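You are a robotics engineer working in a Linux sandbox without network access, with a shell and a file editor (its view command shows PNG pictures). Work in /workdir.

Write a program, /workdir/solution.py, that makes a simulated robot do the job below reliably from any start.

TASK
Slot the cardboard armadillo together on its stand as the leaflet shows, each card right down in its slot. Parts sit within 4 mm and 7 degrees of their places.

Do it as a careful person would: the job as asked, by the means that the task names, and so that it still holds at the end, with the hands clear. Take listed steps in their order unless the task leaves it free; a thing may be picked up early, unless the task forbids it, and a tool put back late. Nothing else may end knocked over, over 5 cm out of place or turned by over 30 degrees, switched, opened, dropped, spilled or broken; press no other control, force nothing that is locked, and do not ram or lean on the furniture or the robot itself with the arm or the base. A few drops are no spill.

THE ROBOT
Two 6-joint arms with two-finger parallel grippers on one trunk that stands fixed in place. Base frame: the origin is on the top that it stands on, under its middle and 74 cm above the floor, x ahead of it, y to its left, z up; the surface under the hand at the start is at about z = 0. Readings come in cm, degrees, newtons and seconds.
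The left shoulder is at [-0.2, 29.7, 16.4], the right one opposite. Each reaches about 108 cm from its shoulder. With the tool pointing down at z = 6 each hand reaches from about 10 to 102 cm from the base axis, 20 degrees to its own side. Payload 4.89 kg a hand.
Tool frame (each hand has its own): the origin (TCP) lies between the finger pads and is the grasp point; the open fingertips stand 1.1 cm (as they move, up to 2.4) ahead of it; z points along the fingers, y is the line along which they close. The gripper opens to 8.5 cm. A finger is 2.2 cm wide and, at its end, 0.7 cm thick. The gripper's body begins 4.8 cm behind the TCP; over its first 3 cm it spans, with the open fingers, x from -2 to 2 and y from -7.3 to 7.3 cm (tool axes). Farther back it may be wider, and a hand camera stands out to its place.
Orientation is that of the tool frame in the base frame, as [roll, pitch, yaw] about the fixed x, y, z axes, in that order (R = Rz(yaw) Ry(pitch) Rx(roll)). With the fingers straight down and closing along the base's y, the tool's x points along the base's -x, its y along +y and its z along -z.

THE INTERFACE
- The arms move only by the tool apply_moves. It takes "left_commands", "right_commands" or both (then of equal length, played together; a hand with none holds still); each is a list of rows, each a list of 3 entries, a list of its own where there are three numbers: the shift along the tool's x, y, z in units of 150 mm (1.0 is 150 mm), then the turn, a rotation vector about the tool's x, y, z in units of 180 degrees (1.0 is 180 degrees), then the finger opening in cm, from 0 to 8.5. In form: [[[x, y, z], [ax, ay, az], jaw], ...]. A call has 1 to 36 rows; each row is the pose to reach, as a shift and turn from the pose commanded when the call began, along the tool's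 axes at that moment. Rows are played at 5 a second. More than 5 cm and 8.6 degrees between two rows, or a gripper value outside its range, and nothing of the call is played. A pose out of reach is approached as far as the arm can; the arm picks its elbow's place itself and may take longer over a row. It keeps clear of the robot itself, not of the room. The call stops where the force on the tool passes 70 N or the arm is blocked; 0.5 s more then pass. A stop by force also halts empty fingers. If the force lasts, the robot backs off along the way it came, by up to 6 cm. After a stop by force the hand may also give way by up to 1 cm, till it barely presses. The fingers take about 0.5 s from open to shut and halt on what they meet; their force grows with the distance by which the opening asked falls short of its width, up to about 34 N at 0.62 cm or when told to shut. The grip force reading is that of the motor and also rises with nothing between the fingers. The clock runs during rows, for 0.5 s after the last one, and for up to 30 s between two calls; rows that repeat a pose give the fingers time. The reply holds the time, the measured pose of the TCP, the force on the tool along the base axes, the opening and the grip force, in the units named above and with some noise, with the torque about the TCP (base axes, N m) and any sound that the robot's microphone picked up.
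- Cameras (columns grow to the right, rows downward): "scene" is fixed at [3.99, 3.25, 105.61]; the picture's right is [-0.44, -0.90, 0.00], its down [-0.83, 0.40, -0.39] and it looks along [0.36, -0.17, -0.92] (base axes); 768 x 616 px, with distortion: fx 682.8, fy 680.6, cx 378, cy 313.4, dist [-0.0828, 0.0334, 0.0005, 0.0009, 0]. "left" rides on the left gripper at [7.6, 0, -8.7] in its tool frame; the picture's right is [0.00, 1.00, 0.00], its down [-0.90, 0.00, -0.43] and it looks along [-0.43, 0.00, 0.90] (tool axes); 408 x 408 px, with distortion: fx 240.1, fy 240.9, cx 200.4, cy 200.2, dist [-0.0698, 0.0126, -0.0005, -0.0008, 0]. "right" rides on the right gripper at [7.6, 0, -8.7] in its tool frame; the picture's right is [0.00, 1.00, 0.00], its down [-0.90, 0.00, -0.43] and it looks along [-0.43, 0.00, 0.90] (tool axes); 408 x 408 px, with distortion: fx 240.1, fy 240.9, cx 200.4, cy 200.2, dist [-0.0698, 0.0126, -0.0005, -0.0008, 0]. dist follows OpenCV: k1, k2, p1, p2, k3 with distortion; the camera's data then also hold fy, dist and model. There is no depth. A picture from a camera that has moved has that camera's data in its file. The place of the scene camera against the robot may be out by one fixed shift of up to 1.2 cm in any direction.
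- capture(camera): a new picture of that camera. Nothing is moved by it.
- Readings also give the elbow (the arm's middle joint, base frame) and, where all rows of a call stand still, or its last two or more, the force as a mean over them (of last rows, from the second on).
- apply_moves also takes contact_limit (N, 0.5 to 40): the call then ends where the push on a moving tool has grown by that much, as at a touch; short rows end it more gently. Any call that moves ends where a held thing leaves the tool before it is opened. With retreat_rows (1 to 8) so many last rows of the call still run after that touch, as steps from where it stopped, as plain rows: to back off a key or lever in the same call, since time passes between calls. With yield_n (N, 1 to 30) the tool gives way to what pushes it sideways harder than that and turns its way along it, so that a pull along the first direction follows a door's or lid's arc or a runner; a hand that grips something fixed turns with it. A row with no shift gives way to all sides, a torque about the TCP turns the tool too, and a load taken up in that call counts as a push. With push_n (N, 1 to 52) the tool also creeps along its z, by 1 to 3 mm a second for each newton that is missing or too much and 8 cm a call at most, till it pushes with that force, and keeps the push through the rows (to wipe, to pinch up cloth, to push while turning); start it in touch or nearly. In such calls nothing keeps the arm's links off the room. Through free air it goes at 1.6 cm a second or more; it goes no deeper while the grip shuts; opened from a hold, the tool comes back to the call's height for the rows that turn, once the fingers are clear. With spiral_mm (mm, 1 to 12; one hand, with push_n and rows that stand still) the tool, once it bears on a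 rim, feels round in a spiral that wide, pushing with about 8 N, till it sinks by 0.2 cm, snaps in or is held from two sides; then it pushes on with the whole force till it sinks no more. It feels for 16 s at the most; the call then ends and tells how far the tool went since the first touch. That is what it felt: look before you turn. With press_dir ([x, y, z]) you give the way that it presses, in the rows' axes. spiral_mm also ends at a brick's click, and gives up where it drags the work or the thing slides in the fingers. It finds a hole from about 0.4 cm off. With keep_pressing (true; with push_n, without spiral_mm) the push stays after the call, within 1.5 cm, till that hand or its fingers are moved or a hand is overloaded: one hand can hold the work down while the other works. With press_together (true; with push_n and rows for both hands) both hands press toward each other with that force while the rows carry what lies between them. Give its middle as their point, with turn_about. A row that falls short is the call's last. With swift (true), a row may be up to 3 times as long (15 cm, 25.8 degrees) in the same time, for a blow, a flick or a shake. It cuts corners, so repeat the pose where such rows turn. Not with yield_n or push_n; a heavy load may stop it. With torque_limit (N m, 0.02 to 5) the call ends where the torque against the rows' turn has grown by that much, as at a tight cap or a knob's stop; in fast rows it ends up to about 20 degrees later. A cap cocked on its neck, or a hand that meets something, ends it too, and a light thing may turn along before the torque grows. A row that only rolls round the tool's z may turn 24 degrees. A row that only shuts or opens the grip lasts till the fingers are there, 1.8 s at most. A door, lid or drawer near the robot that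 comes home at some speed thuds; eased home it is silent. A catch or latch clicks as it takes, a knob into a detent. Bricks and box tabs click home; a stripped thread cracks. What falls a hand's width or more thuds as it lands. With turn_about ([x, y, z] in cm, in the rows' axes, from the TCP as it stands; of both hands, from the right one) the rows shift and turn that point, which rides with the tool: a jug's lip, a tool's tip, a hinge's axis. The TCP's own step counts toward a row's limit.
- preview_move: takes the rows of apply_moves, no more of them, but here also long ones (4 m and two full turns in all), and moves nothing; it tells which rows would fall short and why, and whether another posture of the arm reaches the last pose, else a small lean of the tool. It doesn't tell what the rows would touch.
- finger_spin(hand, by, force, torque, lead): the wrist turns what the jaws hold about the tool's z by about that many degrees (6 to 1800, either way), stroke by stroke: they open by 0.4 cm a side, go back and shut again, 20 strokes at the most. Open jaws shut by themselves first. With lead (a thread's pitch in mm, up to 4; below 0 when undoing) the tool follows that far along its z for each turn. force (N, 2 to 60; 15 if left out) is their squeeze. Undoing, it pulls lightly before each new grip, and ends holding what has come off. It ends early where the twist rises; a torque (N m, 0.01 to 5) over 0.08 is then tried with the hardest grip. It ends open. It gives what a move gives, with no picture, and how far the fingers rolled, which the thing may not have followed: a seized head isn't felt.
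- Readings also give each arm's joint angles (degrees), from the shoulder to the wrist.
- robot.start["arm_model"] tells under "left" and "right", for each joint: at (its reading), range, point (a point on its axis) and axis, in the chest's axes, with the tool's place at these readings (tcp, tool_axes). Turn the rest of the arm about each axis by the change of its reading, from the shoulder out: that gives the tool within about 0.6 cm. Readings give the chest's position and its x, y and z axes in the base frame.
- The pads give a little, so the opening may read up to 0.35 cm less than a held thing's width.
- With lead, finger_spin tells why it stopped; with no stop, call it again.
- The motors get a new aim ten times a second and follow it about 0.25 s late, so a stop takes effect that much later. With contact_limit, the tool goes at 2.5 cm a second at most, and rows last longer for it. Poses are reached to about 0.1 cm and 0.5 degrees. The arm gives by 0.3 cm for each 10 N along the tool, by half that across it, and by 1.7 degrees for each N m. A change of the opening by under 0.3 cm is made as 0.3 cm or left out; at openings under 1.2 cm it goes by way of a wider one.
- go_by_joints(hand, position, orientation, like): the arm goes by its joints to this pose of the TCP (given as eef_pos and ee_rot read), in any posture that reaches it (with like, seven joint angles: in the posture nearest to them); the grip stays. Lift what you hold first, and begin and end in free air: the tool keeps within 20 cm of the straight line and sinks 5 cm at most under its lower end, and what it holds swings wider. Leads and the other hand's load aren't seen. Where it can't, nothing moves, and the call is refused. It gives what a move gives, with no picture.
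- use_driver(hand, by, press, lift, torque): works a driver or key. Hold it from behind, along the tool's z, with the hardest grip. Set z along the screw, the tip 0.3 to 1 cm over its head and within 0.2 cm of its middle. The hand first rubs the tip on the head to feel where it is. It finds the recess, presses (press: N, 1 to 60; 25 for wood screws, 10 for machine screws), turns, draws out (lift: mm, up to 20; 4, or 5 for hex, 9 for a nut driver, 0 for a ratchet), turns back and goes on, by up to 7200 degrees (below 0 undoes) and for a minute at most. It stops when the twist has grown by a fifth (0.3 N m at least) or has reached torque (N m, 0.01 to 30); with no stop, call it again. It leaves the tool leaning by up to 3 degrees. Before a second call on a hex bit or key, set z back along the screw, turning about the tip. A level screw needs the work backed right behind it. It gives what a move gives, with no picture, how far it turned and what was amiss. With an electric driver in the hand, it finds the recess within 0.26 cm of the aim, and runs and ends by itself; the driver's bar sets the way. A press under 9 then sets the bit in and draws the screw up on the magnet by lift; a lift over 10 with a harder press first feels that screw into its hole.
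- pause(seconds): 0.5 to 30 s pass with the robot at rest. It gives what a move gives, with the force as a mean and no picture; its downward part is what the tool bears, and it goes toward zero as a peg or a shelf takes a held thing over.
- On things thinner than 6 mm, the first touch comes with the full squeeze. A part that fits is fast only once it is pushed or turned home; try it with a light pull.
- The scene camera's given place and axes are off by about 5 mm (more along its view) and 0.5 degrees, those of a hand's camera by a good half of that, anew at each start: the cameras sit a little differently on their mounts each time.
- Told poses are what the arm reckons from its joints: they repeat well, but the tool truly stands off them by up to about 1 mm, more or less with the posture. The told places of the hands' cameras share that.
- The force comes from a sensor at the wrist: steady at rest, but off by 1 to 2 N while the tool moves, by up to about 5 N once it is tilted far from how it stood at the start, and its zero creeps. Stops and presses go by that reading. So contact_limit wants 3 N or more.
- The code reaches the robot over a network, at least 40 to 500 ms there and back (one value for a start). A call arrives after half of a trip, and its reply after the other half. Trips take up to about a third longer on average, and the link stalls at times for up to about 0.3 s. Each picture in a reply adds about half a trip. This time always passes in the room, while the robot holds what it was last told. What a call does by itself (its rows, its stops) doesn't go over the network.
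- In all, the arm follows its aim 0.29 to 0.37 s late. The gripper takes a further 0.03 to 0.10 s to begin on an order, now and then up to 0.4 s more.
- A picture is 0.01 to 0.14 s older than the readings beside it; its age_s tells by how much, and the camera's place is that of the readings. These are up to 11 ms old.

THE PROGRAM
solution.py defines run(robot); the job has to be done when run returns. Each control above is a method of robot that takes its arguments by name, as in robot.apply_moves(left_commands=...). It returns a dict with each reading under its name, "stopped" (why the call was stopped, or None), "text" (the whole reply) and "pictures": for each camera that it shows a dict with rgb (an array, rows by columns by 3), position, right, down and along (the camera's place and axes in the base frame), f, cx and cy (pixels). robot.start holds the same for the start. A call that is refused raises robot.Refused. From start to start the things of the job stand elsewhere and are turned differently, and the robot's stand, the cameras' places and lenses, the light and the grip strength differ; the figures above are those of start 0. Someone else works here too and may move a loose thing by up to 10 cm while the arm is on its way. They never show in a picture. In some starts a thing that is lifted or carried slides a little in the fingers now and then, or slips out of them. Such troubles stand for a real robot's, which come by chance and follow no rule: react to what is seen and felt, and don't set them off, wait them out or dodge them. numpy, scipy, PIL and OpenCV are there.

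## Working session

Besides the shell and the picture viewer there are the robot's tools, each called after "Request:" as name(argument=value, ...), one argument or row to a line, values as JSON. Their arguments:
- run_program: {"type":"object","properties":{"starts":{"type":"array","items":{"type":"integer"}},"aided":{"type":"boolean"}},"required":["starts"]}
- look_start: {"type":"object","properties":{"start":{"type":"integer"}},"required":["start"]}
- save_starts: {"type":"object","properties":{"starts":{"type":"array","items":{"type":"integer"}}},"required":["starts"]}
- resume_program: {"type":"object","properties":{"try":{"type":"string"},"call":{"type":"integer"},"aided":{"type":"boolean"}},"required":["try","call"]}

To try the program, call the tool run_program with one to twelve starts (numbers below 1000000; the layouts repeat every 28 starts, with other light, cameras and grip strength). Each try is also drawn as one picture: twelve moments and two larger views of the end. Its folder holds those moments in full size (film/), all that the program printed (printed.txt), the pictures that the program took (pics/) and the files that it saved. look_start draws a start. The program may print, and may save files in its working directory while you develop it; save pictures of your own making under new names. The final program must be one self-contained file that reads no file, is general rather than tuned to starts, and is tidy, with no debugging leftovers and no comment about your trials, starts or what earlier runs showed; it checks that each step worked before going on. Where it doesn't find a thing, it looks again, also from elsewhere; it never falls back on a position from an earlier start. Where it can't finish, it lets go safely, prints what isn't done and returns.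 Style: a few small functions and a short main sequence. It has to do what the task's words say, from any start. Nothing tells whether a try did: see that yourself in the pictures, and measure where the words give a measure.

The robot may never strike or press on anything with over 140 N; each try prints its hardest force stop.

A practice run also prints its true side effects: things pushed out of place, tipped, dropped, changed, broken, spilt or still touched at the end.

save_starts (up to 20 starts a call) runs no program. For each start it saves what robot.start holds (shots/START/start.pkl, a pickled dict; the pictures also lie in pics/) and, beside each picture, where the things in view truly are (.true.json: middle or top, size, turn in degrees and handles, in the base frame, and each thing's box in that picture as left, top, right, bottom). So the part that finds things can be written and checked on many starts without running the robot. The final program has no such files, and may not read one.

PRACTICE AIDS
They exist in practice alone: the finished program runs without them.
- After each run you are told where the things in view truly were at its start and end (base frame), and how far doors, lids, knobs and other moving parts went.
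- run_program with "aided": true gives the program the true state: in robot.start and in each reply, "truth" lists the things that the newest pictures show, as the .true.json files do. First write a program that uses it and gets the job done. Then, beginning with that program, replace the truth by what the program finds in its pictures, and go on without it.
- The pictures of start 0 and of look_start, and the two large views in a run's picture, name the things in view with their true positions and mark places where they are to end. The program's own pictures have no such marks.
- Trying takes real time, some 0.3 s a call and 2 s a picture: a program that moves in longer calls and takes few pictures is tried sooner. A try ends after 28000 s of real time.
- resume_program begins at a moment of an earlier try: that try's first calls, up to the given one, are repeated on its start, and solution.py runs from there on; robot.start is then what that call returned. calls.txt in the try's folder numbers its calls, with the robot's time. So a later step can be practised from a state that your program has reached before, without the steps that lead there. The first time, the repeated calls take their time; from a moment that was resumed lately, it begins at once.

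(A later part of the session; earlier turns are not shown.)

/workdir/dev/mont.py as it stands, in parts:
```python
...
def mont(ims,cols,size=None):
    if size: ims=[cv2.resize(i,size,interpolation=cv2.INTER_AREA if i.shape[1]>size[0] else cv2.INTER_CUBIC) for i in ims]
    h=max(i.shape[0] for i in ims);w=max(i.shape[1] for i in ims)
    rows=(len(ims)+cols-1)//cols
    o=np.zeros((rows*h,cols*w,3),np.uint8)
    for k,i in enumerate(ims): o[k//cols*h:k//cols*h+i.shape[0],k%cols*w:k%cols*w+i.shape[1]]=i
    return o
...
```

View /workdir/view/a.png

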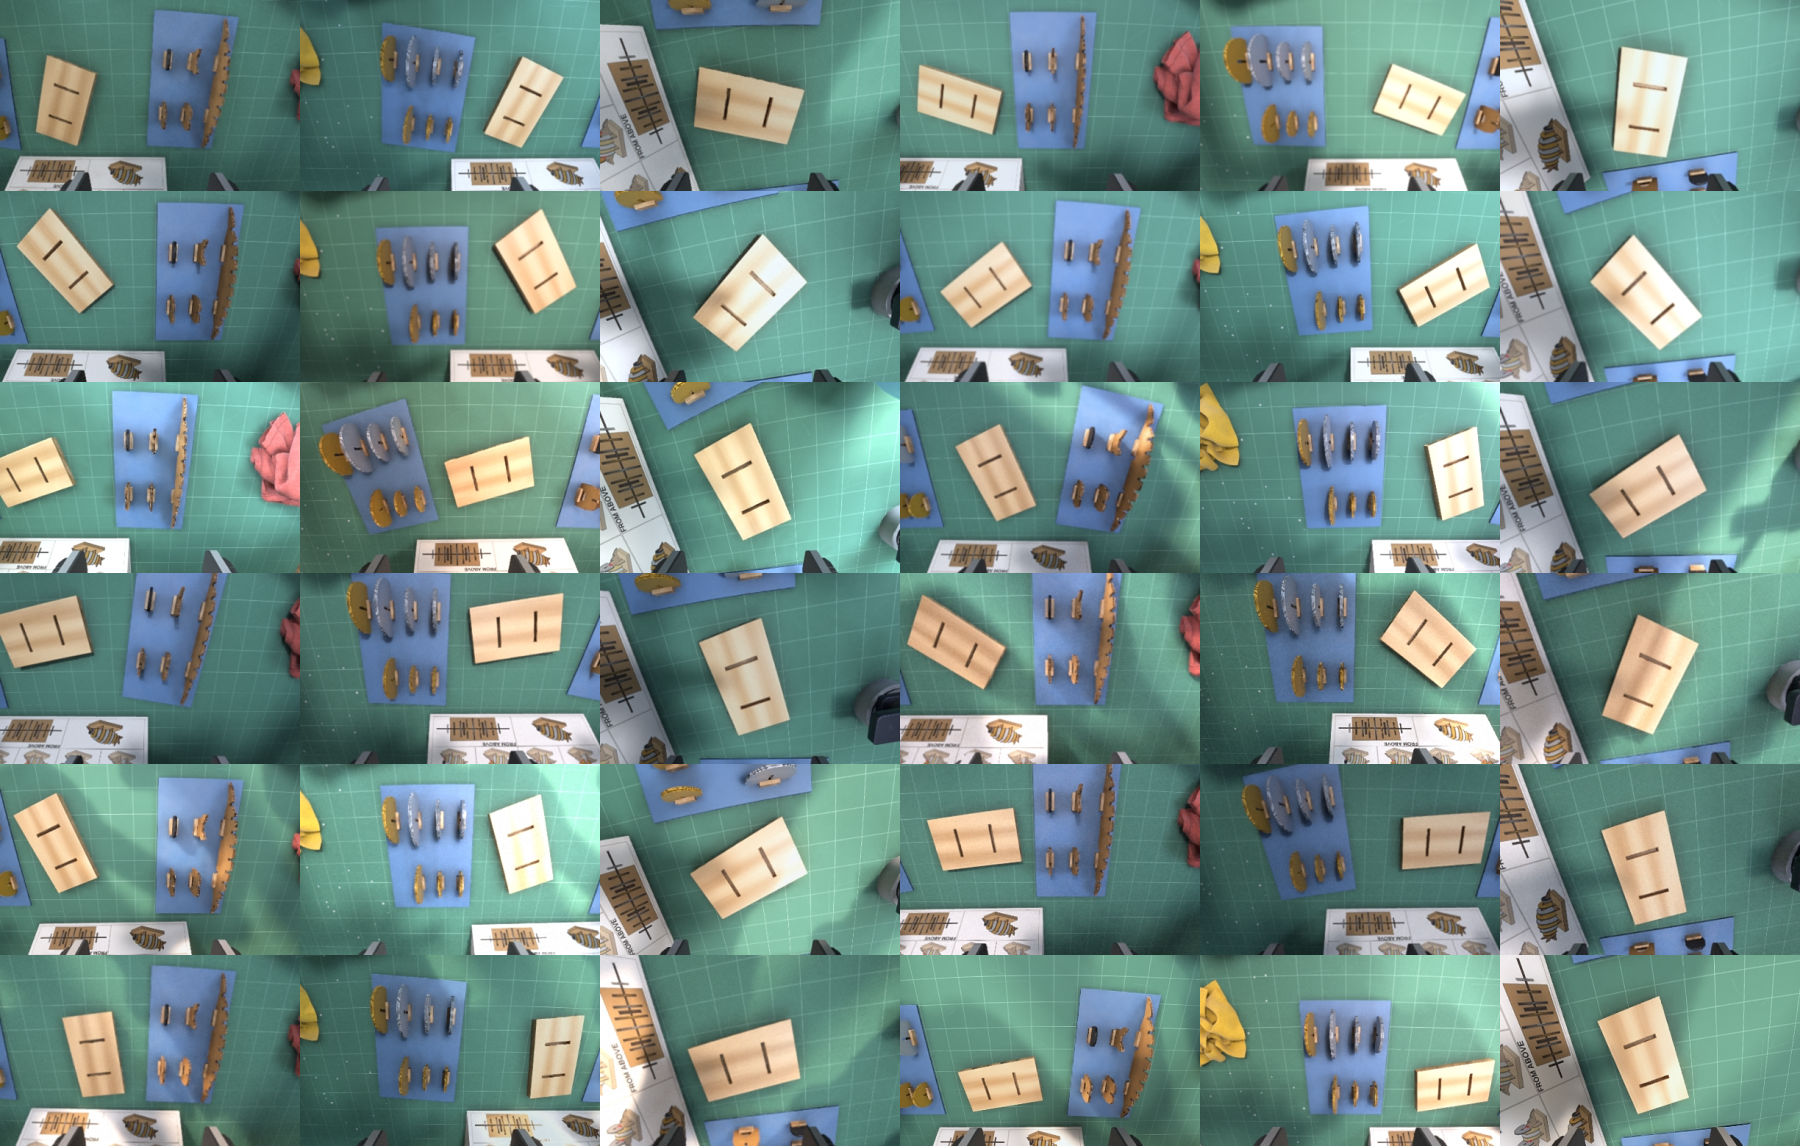

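```bash
cd /workdir && ls && cat dev/base.py && cat dev/vis.py && cat dev/mont.py && ls dev runs view
```

```text
dev
pics
runs
shots
solution.py
start0
view
import pickle, time, os
import numpy as np
from scipy.spatial.transform import Rotation as Rot

CAM = np.array([7.6, 0, -8.7])
ALONG = np.array([-0.43, 0, 0.903])

def down(yaw, lean=0.0):
    """yaw: direction in which the camera looks; lean: fingers tipped that way"""
    return (Rot.from_euler('z', yaw, degrees=True) * Rot.from_euler('y', 180 - lean, degrees=True)).as_matrix()

class Bot:
    def __init__(s, robot):
        s.r = robot; s.last = robot.start; s.jaw = {'left': 8.5, 'right': 8.5}; s.log = []
    def pose(s, h):
        return np.array(s.last[h + '_eef_pos'], float), Rot.from_euler('xyz', s.last[h + '_ee_rot'], degrees=True).as_matrix()
    def go(s, h, p, R=None, jaw=None, step=4.0, **kw):
        if jaw is not None: s.jaw[h] = jaw
        while True:
            p0, R0 = s.pose(h)
            if R is None: R = R0
            d = R0.T @ (np.array(p) - p0); w = Rot.from_matrix(R0.T @ R).as_rotvec()
            n = int(max(1, np.ceil(np.linalg.norm(d) / step), np.ceil(np.degrees(np.linalg.norm(w)) / 8)))
            rows = [[(d * k / n / 15).tolist(), (w * k / n / np.pi).tolist(), s.jaw[h]] for k in range(1, min(n, 35) + 1)]
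            rows.append(rows[-1])
            s.last = s.r.apply_moves(**{h + '_commands': rows}, **kw)
            if s.last['stopped']: print('STOP', s.last['stopped'])
            if n <= 35 or s.last['stopped']: return s.last
    def snap(s, h, tag=''):
        r = s.r.capture(camera=h)
        s.log.append(dict(tag=tag, cam=h, pic=r['pictures'][h], reply={k: v for k, v in r.items() if k != 'pictures'}, last={k: v for k, v in s.last.items() if k != 'pictures'}))
        return r
    def aim(s, h, target, dist, yaw, lean):
        R = down(yaw, lean)
        p = np.array(target) - R @ ALONG * dist - R @ CAM
        return p, R
    def save(s):
        pickle.dump(s.log, open('log.pkl', 'wb'))
    def rel(s, h, d, n=1, jaw=None, hold=1, **kw):
        if jaw is not None: s.jaw[h] = jaw
        p0, R0 = s.pose(h); d = R0.T @ np.array(d, float)
        rows = [[(d * k / n / 15).tolist(), [0, 0, 0], s.jaw[h]] for k in range(1, n + 1)]
        rows += [rows[-1]] * hold
        s.last = s.r.apply_moves(**{h + '_commands': rows}, **kw)
        return s.last
    def show(s, h, tag=''):
        r = s.last
        print(tag, r['time'], r[h + '_eef_pos'], r[h + '_ee_rot'], 'F', r[h + '_contact_force'], 'T', r[h + '_torque'], 'w', r[h + '_gripper_width'], r[h + '_grasp_force'], r['stopped'] or '')
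    def truth(s, r, name):
        return [(t['centre'], t['yaw'], t['tilt'], t['foot_top_z']) for t in r['truth'] if t['name'] == name]
import numpy as np, cv2, pickle
def proj(pic,P):
    P=np.asarray(P,float); d=P-pic['position']
    z=d@pic['along']; x=d@pic['right']/z; y=d@pic['down']/z
    k1,k2,p1,p2,k3=pic['dist']; r=x*x+y*y; g=1+k1*r+k2*r*r+k3*r**3
    xd=x*g+2*p1*x*y+p2*(r+2*x*x); yd=y*g+p1*(r+2*y*y)+2*p2*x*y
    return np.stack([pic['f']*xd+pic['cx'],pic['fy']*yd+pic['cy']],-1)
def rect(pic,o,u,v,ur,vr,ppc=50,grid=True):
    us=np.arange(ur[0],ur[1],1/ppc); vs=np.arange(vr[1],vr[0],-1/ppc)
    P=np.array(o)+us[None,:,None]*np.array(u)+vs[:,None,None]*np.array(v)
    m=proj(pic,P).astype(np.float32)
    im=cv2.remap(np.ascontiguousarray(pic['rgb'][...,::-1]),m[...,0],m[...,1],cv2.INTER_CUBIC)
    if grid:
        ov=im.copy()
        for a in range(int(np.ceil(ur[0])),int(ur[1])+1):
            x=int(round((a-ur[0])*ppc)); cv2.line(ov,(x,0),(x,im.shape[0]),(255,255,255),1); cv2.putText(im,str(a),(x+2,12),0,0.4,(0,0,255),1);cv2.putText(ov,str(a),(x+2,12),0,0.4,(0,0,255),1)
        for a in range(int(np.ceil(vr[0])),int(vr[1])+1):
            y=int(round((vr[1]-a)*ppc)); cv2.line(ov,(0,y),(im.shape[1],y),(255,255,255),1); cv2.putText(im,str(a),(2,y-2),0,0.4,(0,0,255),1);cv2.putText(ov,str(a),(2,y-2),0,0.4,(0,0,255),1)
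        im=cv2.addWeighted(im,0.75,ov,0.25,0)
    return im
import cv2,sys,numpy as np
def mont(ims,cols,size=None):
    if size: ims=[cv2.resize(i,size,interpolation=cv2.INTER_AREA if i.shape[1]>size[0] else cv2.INTER_CUBIC) for i in ims]
    h=max(i.shape[0] for i in ims);w=max(i.shape[1] for i in ims)
    rows=(len(ims)+cols-1)//cols
    o=np.zeros((rows*h,cols*w,3),np.uint8)
    for k,i in enumerate(ims): o[k//cols*h:k//cols*h+i.shape[0],k%cols*w:k%cols*w+i.shape[1]]=i
    return o
if __name__=='__main__':
    out,cols,w=sys.argv[1],int(sys.argv[2]),int(sys.argv[3])
    ims=[]
    for f in sys.argv[4:]:
        i=cv2.imread(f); i=cv2.resize(i,(w,int(w*i.shape[0]/i.shape[1])),interpolation=cv2.INTER_AREA if w<i.shape[1] else cv2.INTER_CUBIC)
        cv2.putText(i,f[-28:],(3,14),0,0.45,(0,0,255),1); ims.append(i)
    cv2.imwrite(out,mont(ims,cols))
dev:
base.py
mont.py
vis.py

runs:
002_start1
004_start1
005_start1
006_start1
007_start1
008_start1
009_start10
009_start15
009_start16
009_start21
009_start3
009_start5
010_start0
010_start11
010_start12
010_start14
010_start15
010_start20
010_start21
010_start24
010_start26
010_start4
010_start7
010_start9

view:
a.png
b.png
```

```bash
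cd /workdir && cat solution.py | tail -60; cat shots/0/pics/*scene.true.json | head -c 5000
```

```text
    return (Rot.from_euler('z', yaw, degrees=True) * Rot.from_euler('y', 180 - lean, degrees=True)).as_matrix()

class Bot:
    def __init__(s, robot):
        s.r = robot; s.last = robot.start; s.jaw = {'left': 8.5, 'right': 8.5}; s.log = []
    def pose(s, h):
        return np.array(s.last[h + '_eef_pos'], float), Rot.from_euler('xyz', s.last[h + '_ee_rot'], degrees=True).as_matrix()
    def go(s, h, p, R=None, jaw=None, step=4.0, **kw):
        if jaw is not None: s.jaw[h] = jaw
        while True:
            p0, R0 = s.pose(h)
            if R is None: R = R0
            d = R0.T @ (np.array(p) - p0); w = Rot.from_matrix(R0.T @ R).as_rotvec()
            n = int(max(1, np.ceil(np.linalg.norm(d) / step), np.ceil(np.degrees(np.linalg.norm(w)) / 8)))
            rows = [[(d * k / n / 15).tolist(), (w * k / n / np.pi).tolist(), s.jaw[h]] for k in range(1, min(n, 35) + 1)]
            rows.append(rows[-1])
            s.last = s.r.apply_moves(**{h + '_commands': rows}, **kw)
            if s.last['stopped']: print('STOP', s.last['stopped'])
            if n <= 35 or s.last['stopped']: return s.last
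    def snap(s, h, tag=''):
        r = s.r.capture(camera=h)
        s.log.append(dict(tag=tag, cam=h, pic=r['pictures'][h], reply={k: v for k, v in r.items() if k != 'pictures'}, last={k: v for k, v in s.last.items() if k != 'pictures'}))
        return r
    def aim(s, h, target, dist, yaw, lean):
        R = down(yaw, lean)
        p = np.array(target) - R @ ALONG * dist - R @ CAM
        return p, R
    def save(s):
        pickle.dump(s.log, open('log.pkl', 'wb'))
    def rel(s, h, d, n=1, jaw=None, hold=1, **kw):
        if jaw is not None: s.jaw[h] = jaw
        p0, R0 = s.pose(h); d = R0.T @ np.array(d, float)
        rows = [[(d * k / n / 15).tolist(), [0, 0, 0], s.jaw[h]] for k in range(1, n + 1)]
        rows += [rows[-1]] * hold
        s.last = s.r.apply_moves(**{h + '_commands': rows}, **kw)
        return s.last
    def show(s, h, tag=''):
        r = s.last
        print(tag, r['time'], r[h + '_eef_pos'], r[h + '_ee_rot'], 'F', r[h + '_contact_force'], 'T', r[h + '_torque'], 'w', r[h + '_gripper_width'], r[h + '_grasp_force'], r['stopped'] or '')
    def truth(s, r, name):
        return [(t['centre'], t['yaw'], t['tilt'], t['foot_top_z']) for t in r['truth'] if t['name'] == name]

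def run(robot):
    b = Bot(robot)
    for h, y in (('left', 14), ('right', -24)):
        p, R = b.pose(h); b.go(h, [p[0] - 4, p[1], 35], down(0))
        b.go(h, [35, y, 35], down(0))
    T = b.snap('left', 'survey')['truth'] + b.snap('right', 'survey')['truth']
    c = [t for t in T if t['name'] == 'slotted stand'][0]['centre']
    for h, o, sg in (('left', 'right', 1), ('right', 'left', -1)):
        b.go(o, [40, -44 * sg, 36], down(0))
        for yaw, z in ((0, 26), (80, 26), (-80, 26), (-170 * sg, 26)):
            b.go(h, [c[0], c[1], z], down(yaw)); b.snap(h, 'stand')
        b.go(h, [c[0], c[1], 26], down(-90 * sg))
        for dy, z in ((0, 13), (12 * sg, 20)):
            b.go(h, [c[0] + 2, c[1] + dy, z], down(0)); b.snap(h, 'stand')
        t = [t for t in T if t['name'] in (('long body card',) if h == 'left' else ('band board',))][0]['centre']
        b.go(h, [t[0] + 4, t[1] - (6 if h == 'left' else 0), 24], down(0)); b.snap(h, 'board')
        b.go(h, [40, 44 * sg, 36], down(0))
    b.save()
{"time_s": 0.0, "things": [{"name": "slotted stand", "centre": [36.2, -6.2, 1.2], "size": [19.0, 11.0, 2.4], "yaw": 159.0, "tilt": 0, "foot_top_z": [0.0, 2.4], "box": [308, 323, 385, 445]}, {"name": "leg card", "centre": [38.7, 23.3, 4.0], "size": [0.5, 5.8, 6.8], "yaw": -93.0, "tilt": 0, "foot_top_z": [0.6, 7.4], "box": [149, 423, 174, 465]}, {"name": "leg card", "centre": [38.4, 17.8, 4.0], "size": [0.5, 5.8, 6.8], "yaw": -93.0, "tilt": 0, "foot_top_z": [0.6, 7.4], "box": [184, 410, 207, 452]}, {"name": "small gold band", "centre": [42.0, -23.8, 3.7], "size": [0.5, 6.2, 6.2], "yaw": -98.0, "tilt": 0, "foot_top_z": [0.6, 6.8], "box": [420, 286, 435, 325]}, {"name": "small silver band", "centre": [27.5, -26.5, 4.4], "size": [0.5, 7.8, 7.5], "yaw": -98.0, "tilt": 0, "foot_top_z":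 [0.6, 8.1], "box": [473, 349, 497, 399]}, {"name": "large gold band", "centre": [40.6, -33.3, 4.8], "size": [0.5, 9.2, 8.3], "yaw": -98.0, "tilt": 0, "foot_top_z": [0.6, 8.9], "box": [470, 261, 494, 317]}, {"name": "large silver band", "centre": [26.8, -31.3, 5.0], "size": [0.5, 10.4, 8.7], "yaw": -98.0, "tilt": 0, "foot_top_z": [0.6, 9.3], "box": [498, 333, 529, 397]}, {"name": "large gold band", "centre": [26.1, -36.0, 4.8], "size": [0.5, 9.2, 8.3], "yaw": -98.0, "tilt": 0, "foot_top_z": [0.6, 8.9], "box": [526, 328, 557, 383]}, {"name": "small silver band", "centre": [28.2, -21.8, 4.4], "size": [0.5, 7.8, 7.5], "yaw": -98.0, "tilt": 0, "foot_top_z": [0.6, 8.1], "box": [446, 357, 467, 407]}, {"name": "small gold band", "centre": [41.3, -28.6, 3.7], "size": [0.5, 6.2, 6.2], "yaw": -98.0, "tilt": 0, "foot_top_z": [0.6, 6.8], "box": [446, 279, 463, 318]}, {"name": "ear card", "centre": [26.7, 23.8, 3.9], "size": [0.5, 4.8, 6.6], "yaw": -93.0, "tilt": 0, "foot_top_z": [0.6, 7.2], "box": [172, 500, 194, 533]}, {"name": "black tail ring", "centre": [26.4, 18.3, 2.9], "size": [0.5, 4.4, 4.6], "yaw": -93.0, "tilt": 0, "foot_top_z": [0.6, 5.2], "box": [214, 490, 229, 520]}, {"name": "long body card", "centre": [32.9, 29.5, 4.3], "size": [29.8, 0.5, 7.4], "yaw": 177.0, "tilt": 0, "foot_top_z": [0.6, 8.0], "box": [110, 409, 152, 540]}, {"name": "armadillo leaflet", "centre": [61.0, -2.0, 13.3], "size": [42.0, 19.3, 26.5], "yaw": -90.0, "tilt": 0, "foot_top_z": [0.0, 26.5], "box": [79, 104, 397, 368]}, {"name": "band board", "centre": [34.0, -29.9, 1.0], "size": [20.0, 28.0, 2.0], "yaw": -98.0, "tilt": 0, "foot_top_z": [0.0, 2.0], "box": [398, 249, 564, 433]}, {"name": "yellow duster", "centre": [24.2, -62.8, 1.5], "corners": [[14.4, -58.0, 0.1], [19.2, -72.4, 0.3], [33.6, -69.1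, 0.1], [30.9, -54.0, 2.0]], "top_z": 4.6, "own_corners": [[33.6, -69.1, 0.1], [30.9, -54.0, 2.0], [14.4, -58.0, 0.1], [21.9, -73.4, 0.1]], "lies_open": 0.3, "box": [615, 250, 701, 315]}]}
```

```bash
cd /workdir && ls runs/006_start1 runs/006_start1/pics | head -90 | tr '\n' ' '; python3 - <<'E'
import pickle,sys,cv2,numpy as np
sys.path.insert(0,'dev')
from mont import mont
L=pickle.load(open('runs/006_start1/log.pkl','rb'))
print([(i,l['tag'],l['cam']) for i,l in enumerate(L)])
ims=[np.ascontiguousarray(L[i]['pic']['rgb'][...,::-1]) for i in (0,1,2,3,11,16,17,18,19,45,50,len(L)-1)]
cv2.imwrite('view/a.png',mont(ims,4,(408,408)))
E
```

```text
runs/006_start1: calls.txt film film.png log.pkl pics printed.txt solution.py  runs/006_start1/pics: 000_left.json 000_left.png 000_right.json 000_right.png 000_scene.json 000_scene.png 010_left.json 010_left.png 019_right.json 019_right.png 020_left.json 020_left.png 028_left.json 028_left.png 034_left.json 034_left.png 043_left.json 043_left.png 051_left.json 051_left.png 057_left.json 057_left.png 066_left.json 066_left.png 075_right.json 075_right.png 076_left.json 076_left.png 078_right.json 078_right.png 080_right.json 080_right.png 088_left.json 088_left.png 094_left.json 094_left.png 103_right.json 103_right.png 111_left.json 111_left.png 112_right.json 112_right.png 119_right.json 119_right.png 127_right.json 127_right.png 135_right.json 135_right.png 143_left.json 143_left.png 144_right.json 144_right.png 151_right.json 151_right.png 158_right.json 158_right.png 166_right.json 166_right.png 173_right.json 173_right.png 180_right.json 180_right.png 188_right.json 188_right.png 195_left.json 195_left.png 196_right.json 196_right.png 203_right.json 203_right.png 210_right.json 210_right.png 218_right.json 218_right.png 224_right.json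 224_right.png 231_right.json 231_right.png 239_right.json 239_right.png [(0, 'leg card grip', 'left'), (1, 'leg card face', 'right'), (2, 'leg card own', 'left'), (3, 'leg card over', 'left'), (4, 'leg card after', 'left'), (5, 'leg card grip', 'left'), (6, 'leg card over', 'left'), (7, 'leg card after', 'left'), (8, 'long body card grip', 'left'), (9, 'long body card face', 'right'), (10, 'long body card own', 'left'), (11, 'long body card face', 'right'), (12, 'long body card face', 'right'), (13, 'long body card over', 'left'), (14, 'long body card after', 'left'), (15, 'large silver band grip', 'right'), (16, 'large silver band face', 'left'), (17, 'large silver band own', 'right'), (18, 'large silver band over', 'right'), (19, 'large silver band after', 'right'), (20, 'large gold band grip', 'right'), (21, 'large gold band face', 'left'), (22, 'large gold band own', 'right'), (23, 'large gold band over', 'right'), (24, 'large gold band after', 'right'), (25, 'large gold band grip', 'right'), (26, 'large gold band over', 'right'), (27, 'large gold band after', 'right'), (28, 'small silver band grip', 'right'), (29, 'small silver band face', 'left'), (30, 'small silver band own', 'right'), (31, 'small silver band over', 'right'), (32, 'small silver band after', 'right'), (33, 'small silver band grip', 'right'), (34, 'small silver band over', 'right'), (35, 'small silver band after', 'right'), (36, 'small gold band grip', 'right'), (37, 'small gold band face', 'left'), (38, 'small gold band own', 'right'), (39, 'small gold band over', 'right'), (40, 'small gold band after', 'right'), (41, 'small gold band grip', 'right'), (42, 'small gold band over', 'right'), (43, 'small gold band after', 'right'), (44, 'black tail ring grip', 'left'), (45, 'black tail ring face', 'right'),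 (46, 'black tail ring own', 'left'), (47, 'black tail ring over', 'left'), (48, 'black tail ring after', 'left'), (49, 'ear card grip', 'left'), (50, 'ear card face', 'right'), (51, 'ear card own', 'left'), (52, 'ear card over', 'left'), (53, 'ear card after', 'left')]
```

View /workdir/view/a.png

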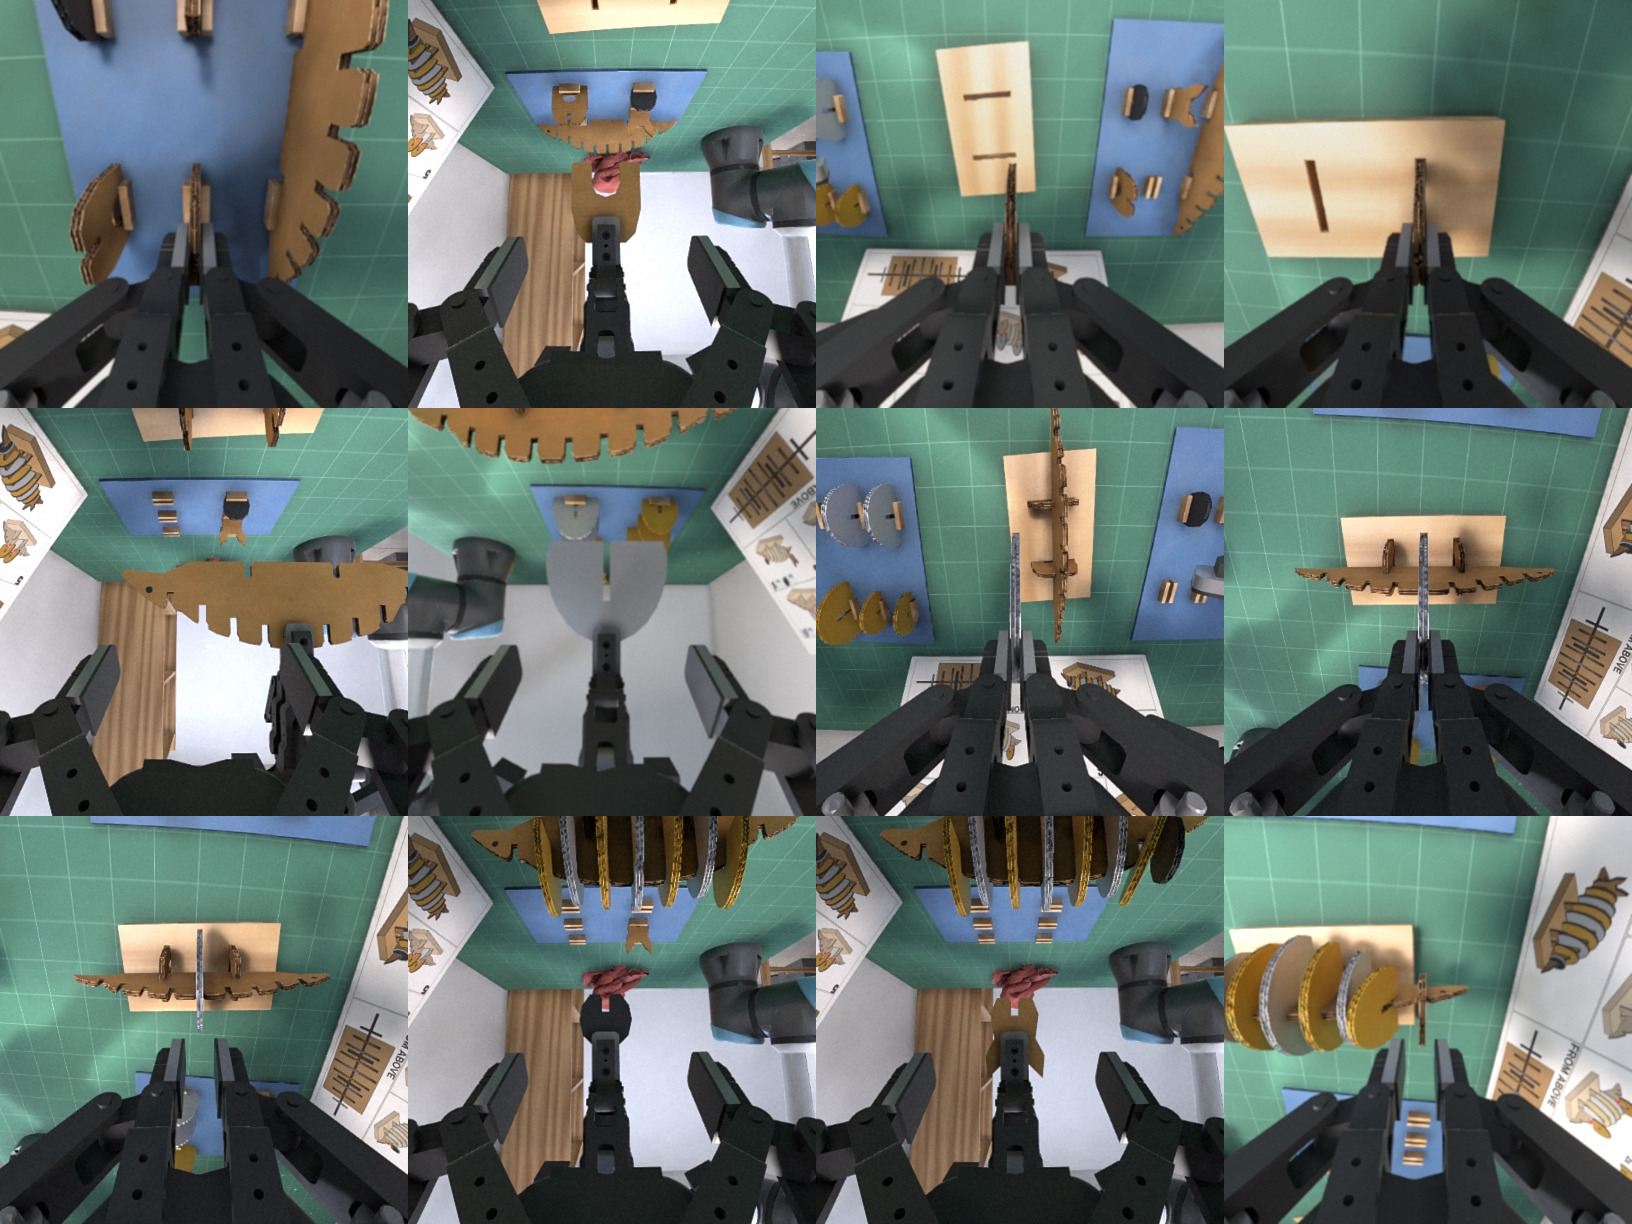

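View /workdir/start0/pics/000_scene.png

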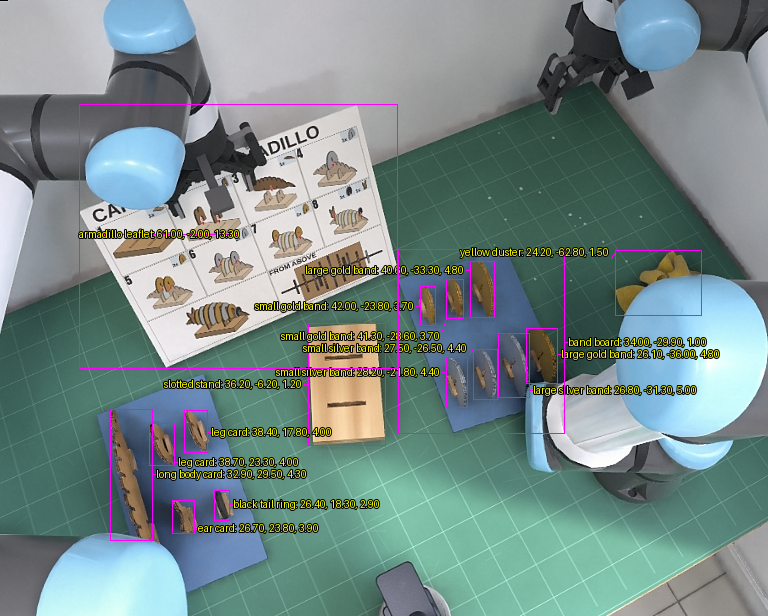

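```bash
cd /workdir && python3 - <<'E'
import pickle,sys,cv2,numpy as np
sys.path.insert(0,'dev')
from mont import mont
L=pickle.load(open('runs/010_start7/log.pkl','rb'))
p=L[2]['pic']; print({k:v for k,v in p.items() if k!='rgb'})
print({k:v for k,v in L[2]['last'].items() if k not in('truth','text')})
ims=[]
for s in (7,15):
    L=pickle.load(open(f'runs/010_start{s}/log.pkl','rb'))
    ims+=[np.ascontiguousarray(L[i]['pic']['rgb'][...,::-1]) for i in (0,1,2,3,6,7,8,15)]
cv2.imwrite('view/a.png',mont(ims,4,(408,408)))
E
```

```text
{'position': array([28.26,  2.15, 34.7 ]), 'right': array([0.0069, 1.    , 0.001 ]), 'down': array([ 0.9026, -0.0065,  0.4304]), 'along': array([ 0.4304, -0.0021, -0.9026]), 'f': 240.1, 'cx': 200.4, 'cy': 200.2, 'fy': 240.9, 'dist': array([-0.0698,  0.0126, -0.0005, -0.0008,  0.    ]), 'model': 'radial', 'age_s': 0.046}
{'stopped': None, 'time': 11.1, 'left_eef_pos': [35.88, 2.16, 26.0], 'left_ee_rot': [179.9, -0.1, 179.7], 'left_contact_force': [0.1, -0.1, 0.0], 'left_torque': [0.02, 0.01, 0.01], 'left_gripper_width': 8.51, 'left_grasp_force': 0.0, 'left_joint angles': [37.6, -0.3, 0.0, 103.1, 102.7, 90.0, 37.2], 'left_elbow': [5.42, 41.61, 58.9], 'right_eef_pos': [39.94, -44.04, 36.01], 'right_ee_rot': [179.9, 0.1, 179.8], 'right_contact_force': [-0.8, 0.3, -0.5], 'right_torque': [-0.07, -0.11, 0.01], 'right_gripper_width': 8.51, 'right_grasp_force': 0.0, 'right_joint angles': [-26.7, -24.5, 0.0, 107.0, 82.4, 89.9, -26.5], 'right_elbow': [-9.41, -33.4, 55.1], "left joints allow a turn about the tool's z of": [210.0, -130.0], 'chest position': [-0.0, -0.01, 16.4], 'chest axes': [[1.0, -0.0001, 0.0], [0.0001, 1.0, 0.0], [0.0, 0.0, 1.0]]}
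```

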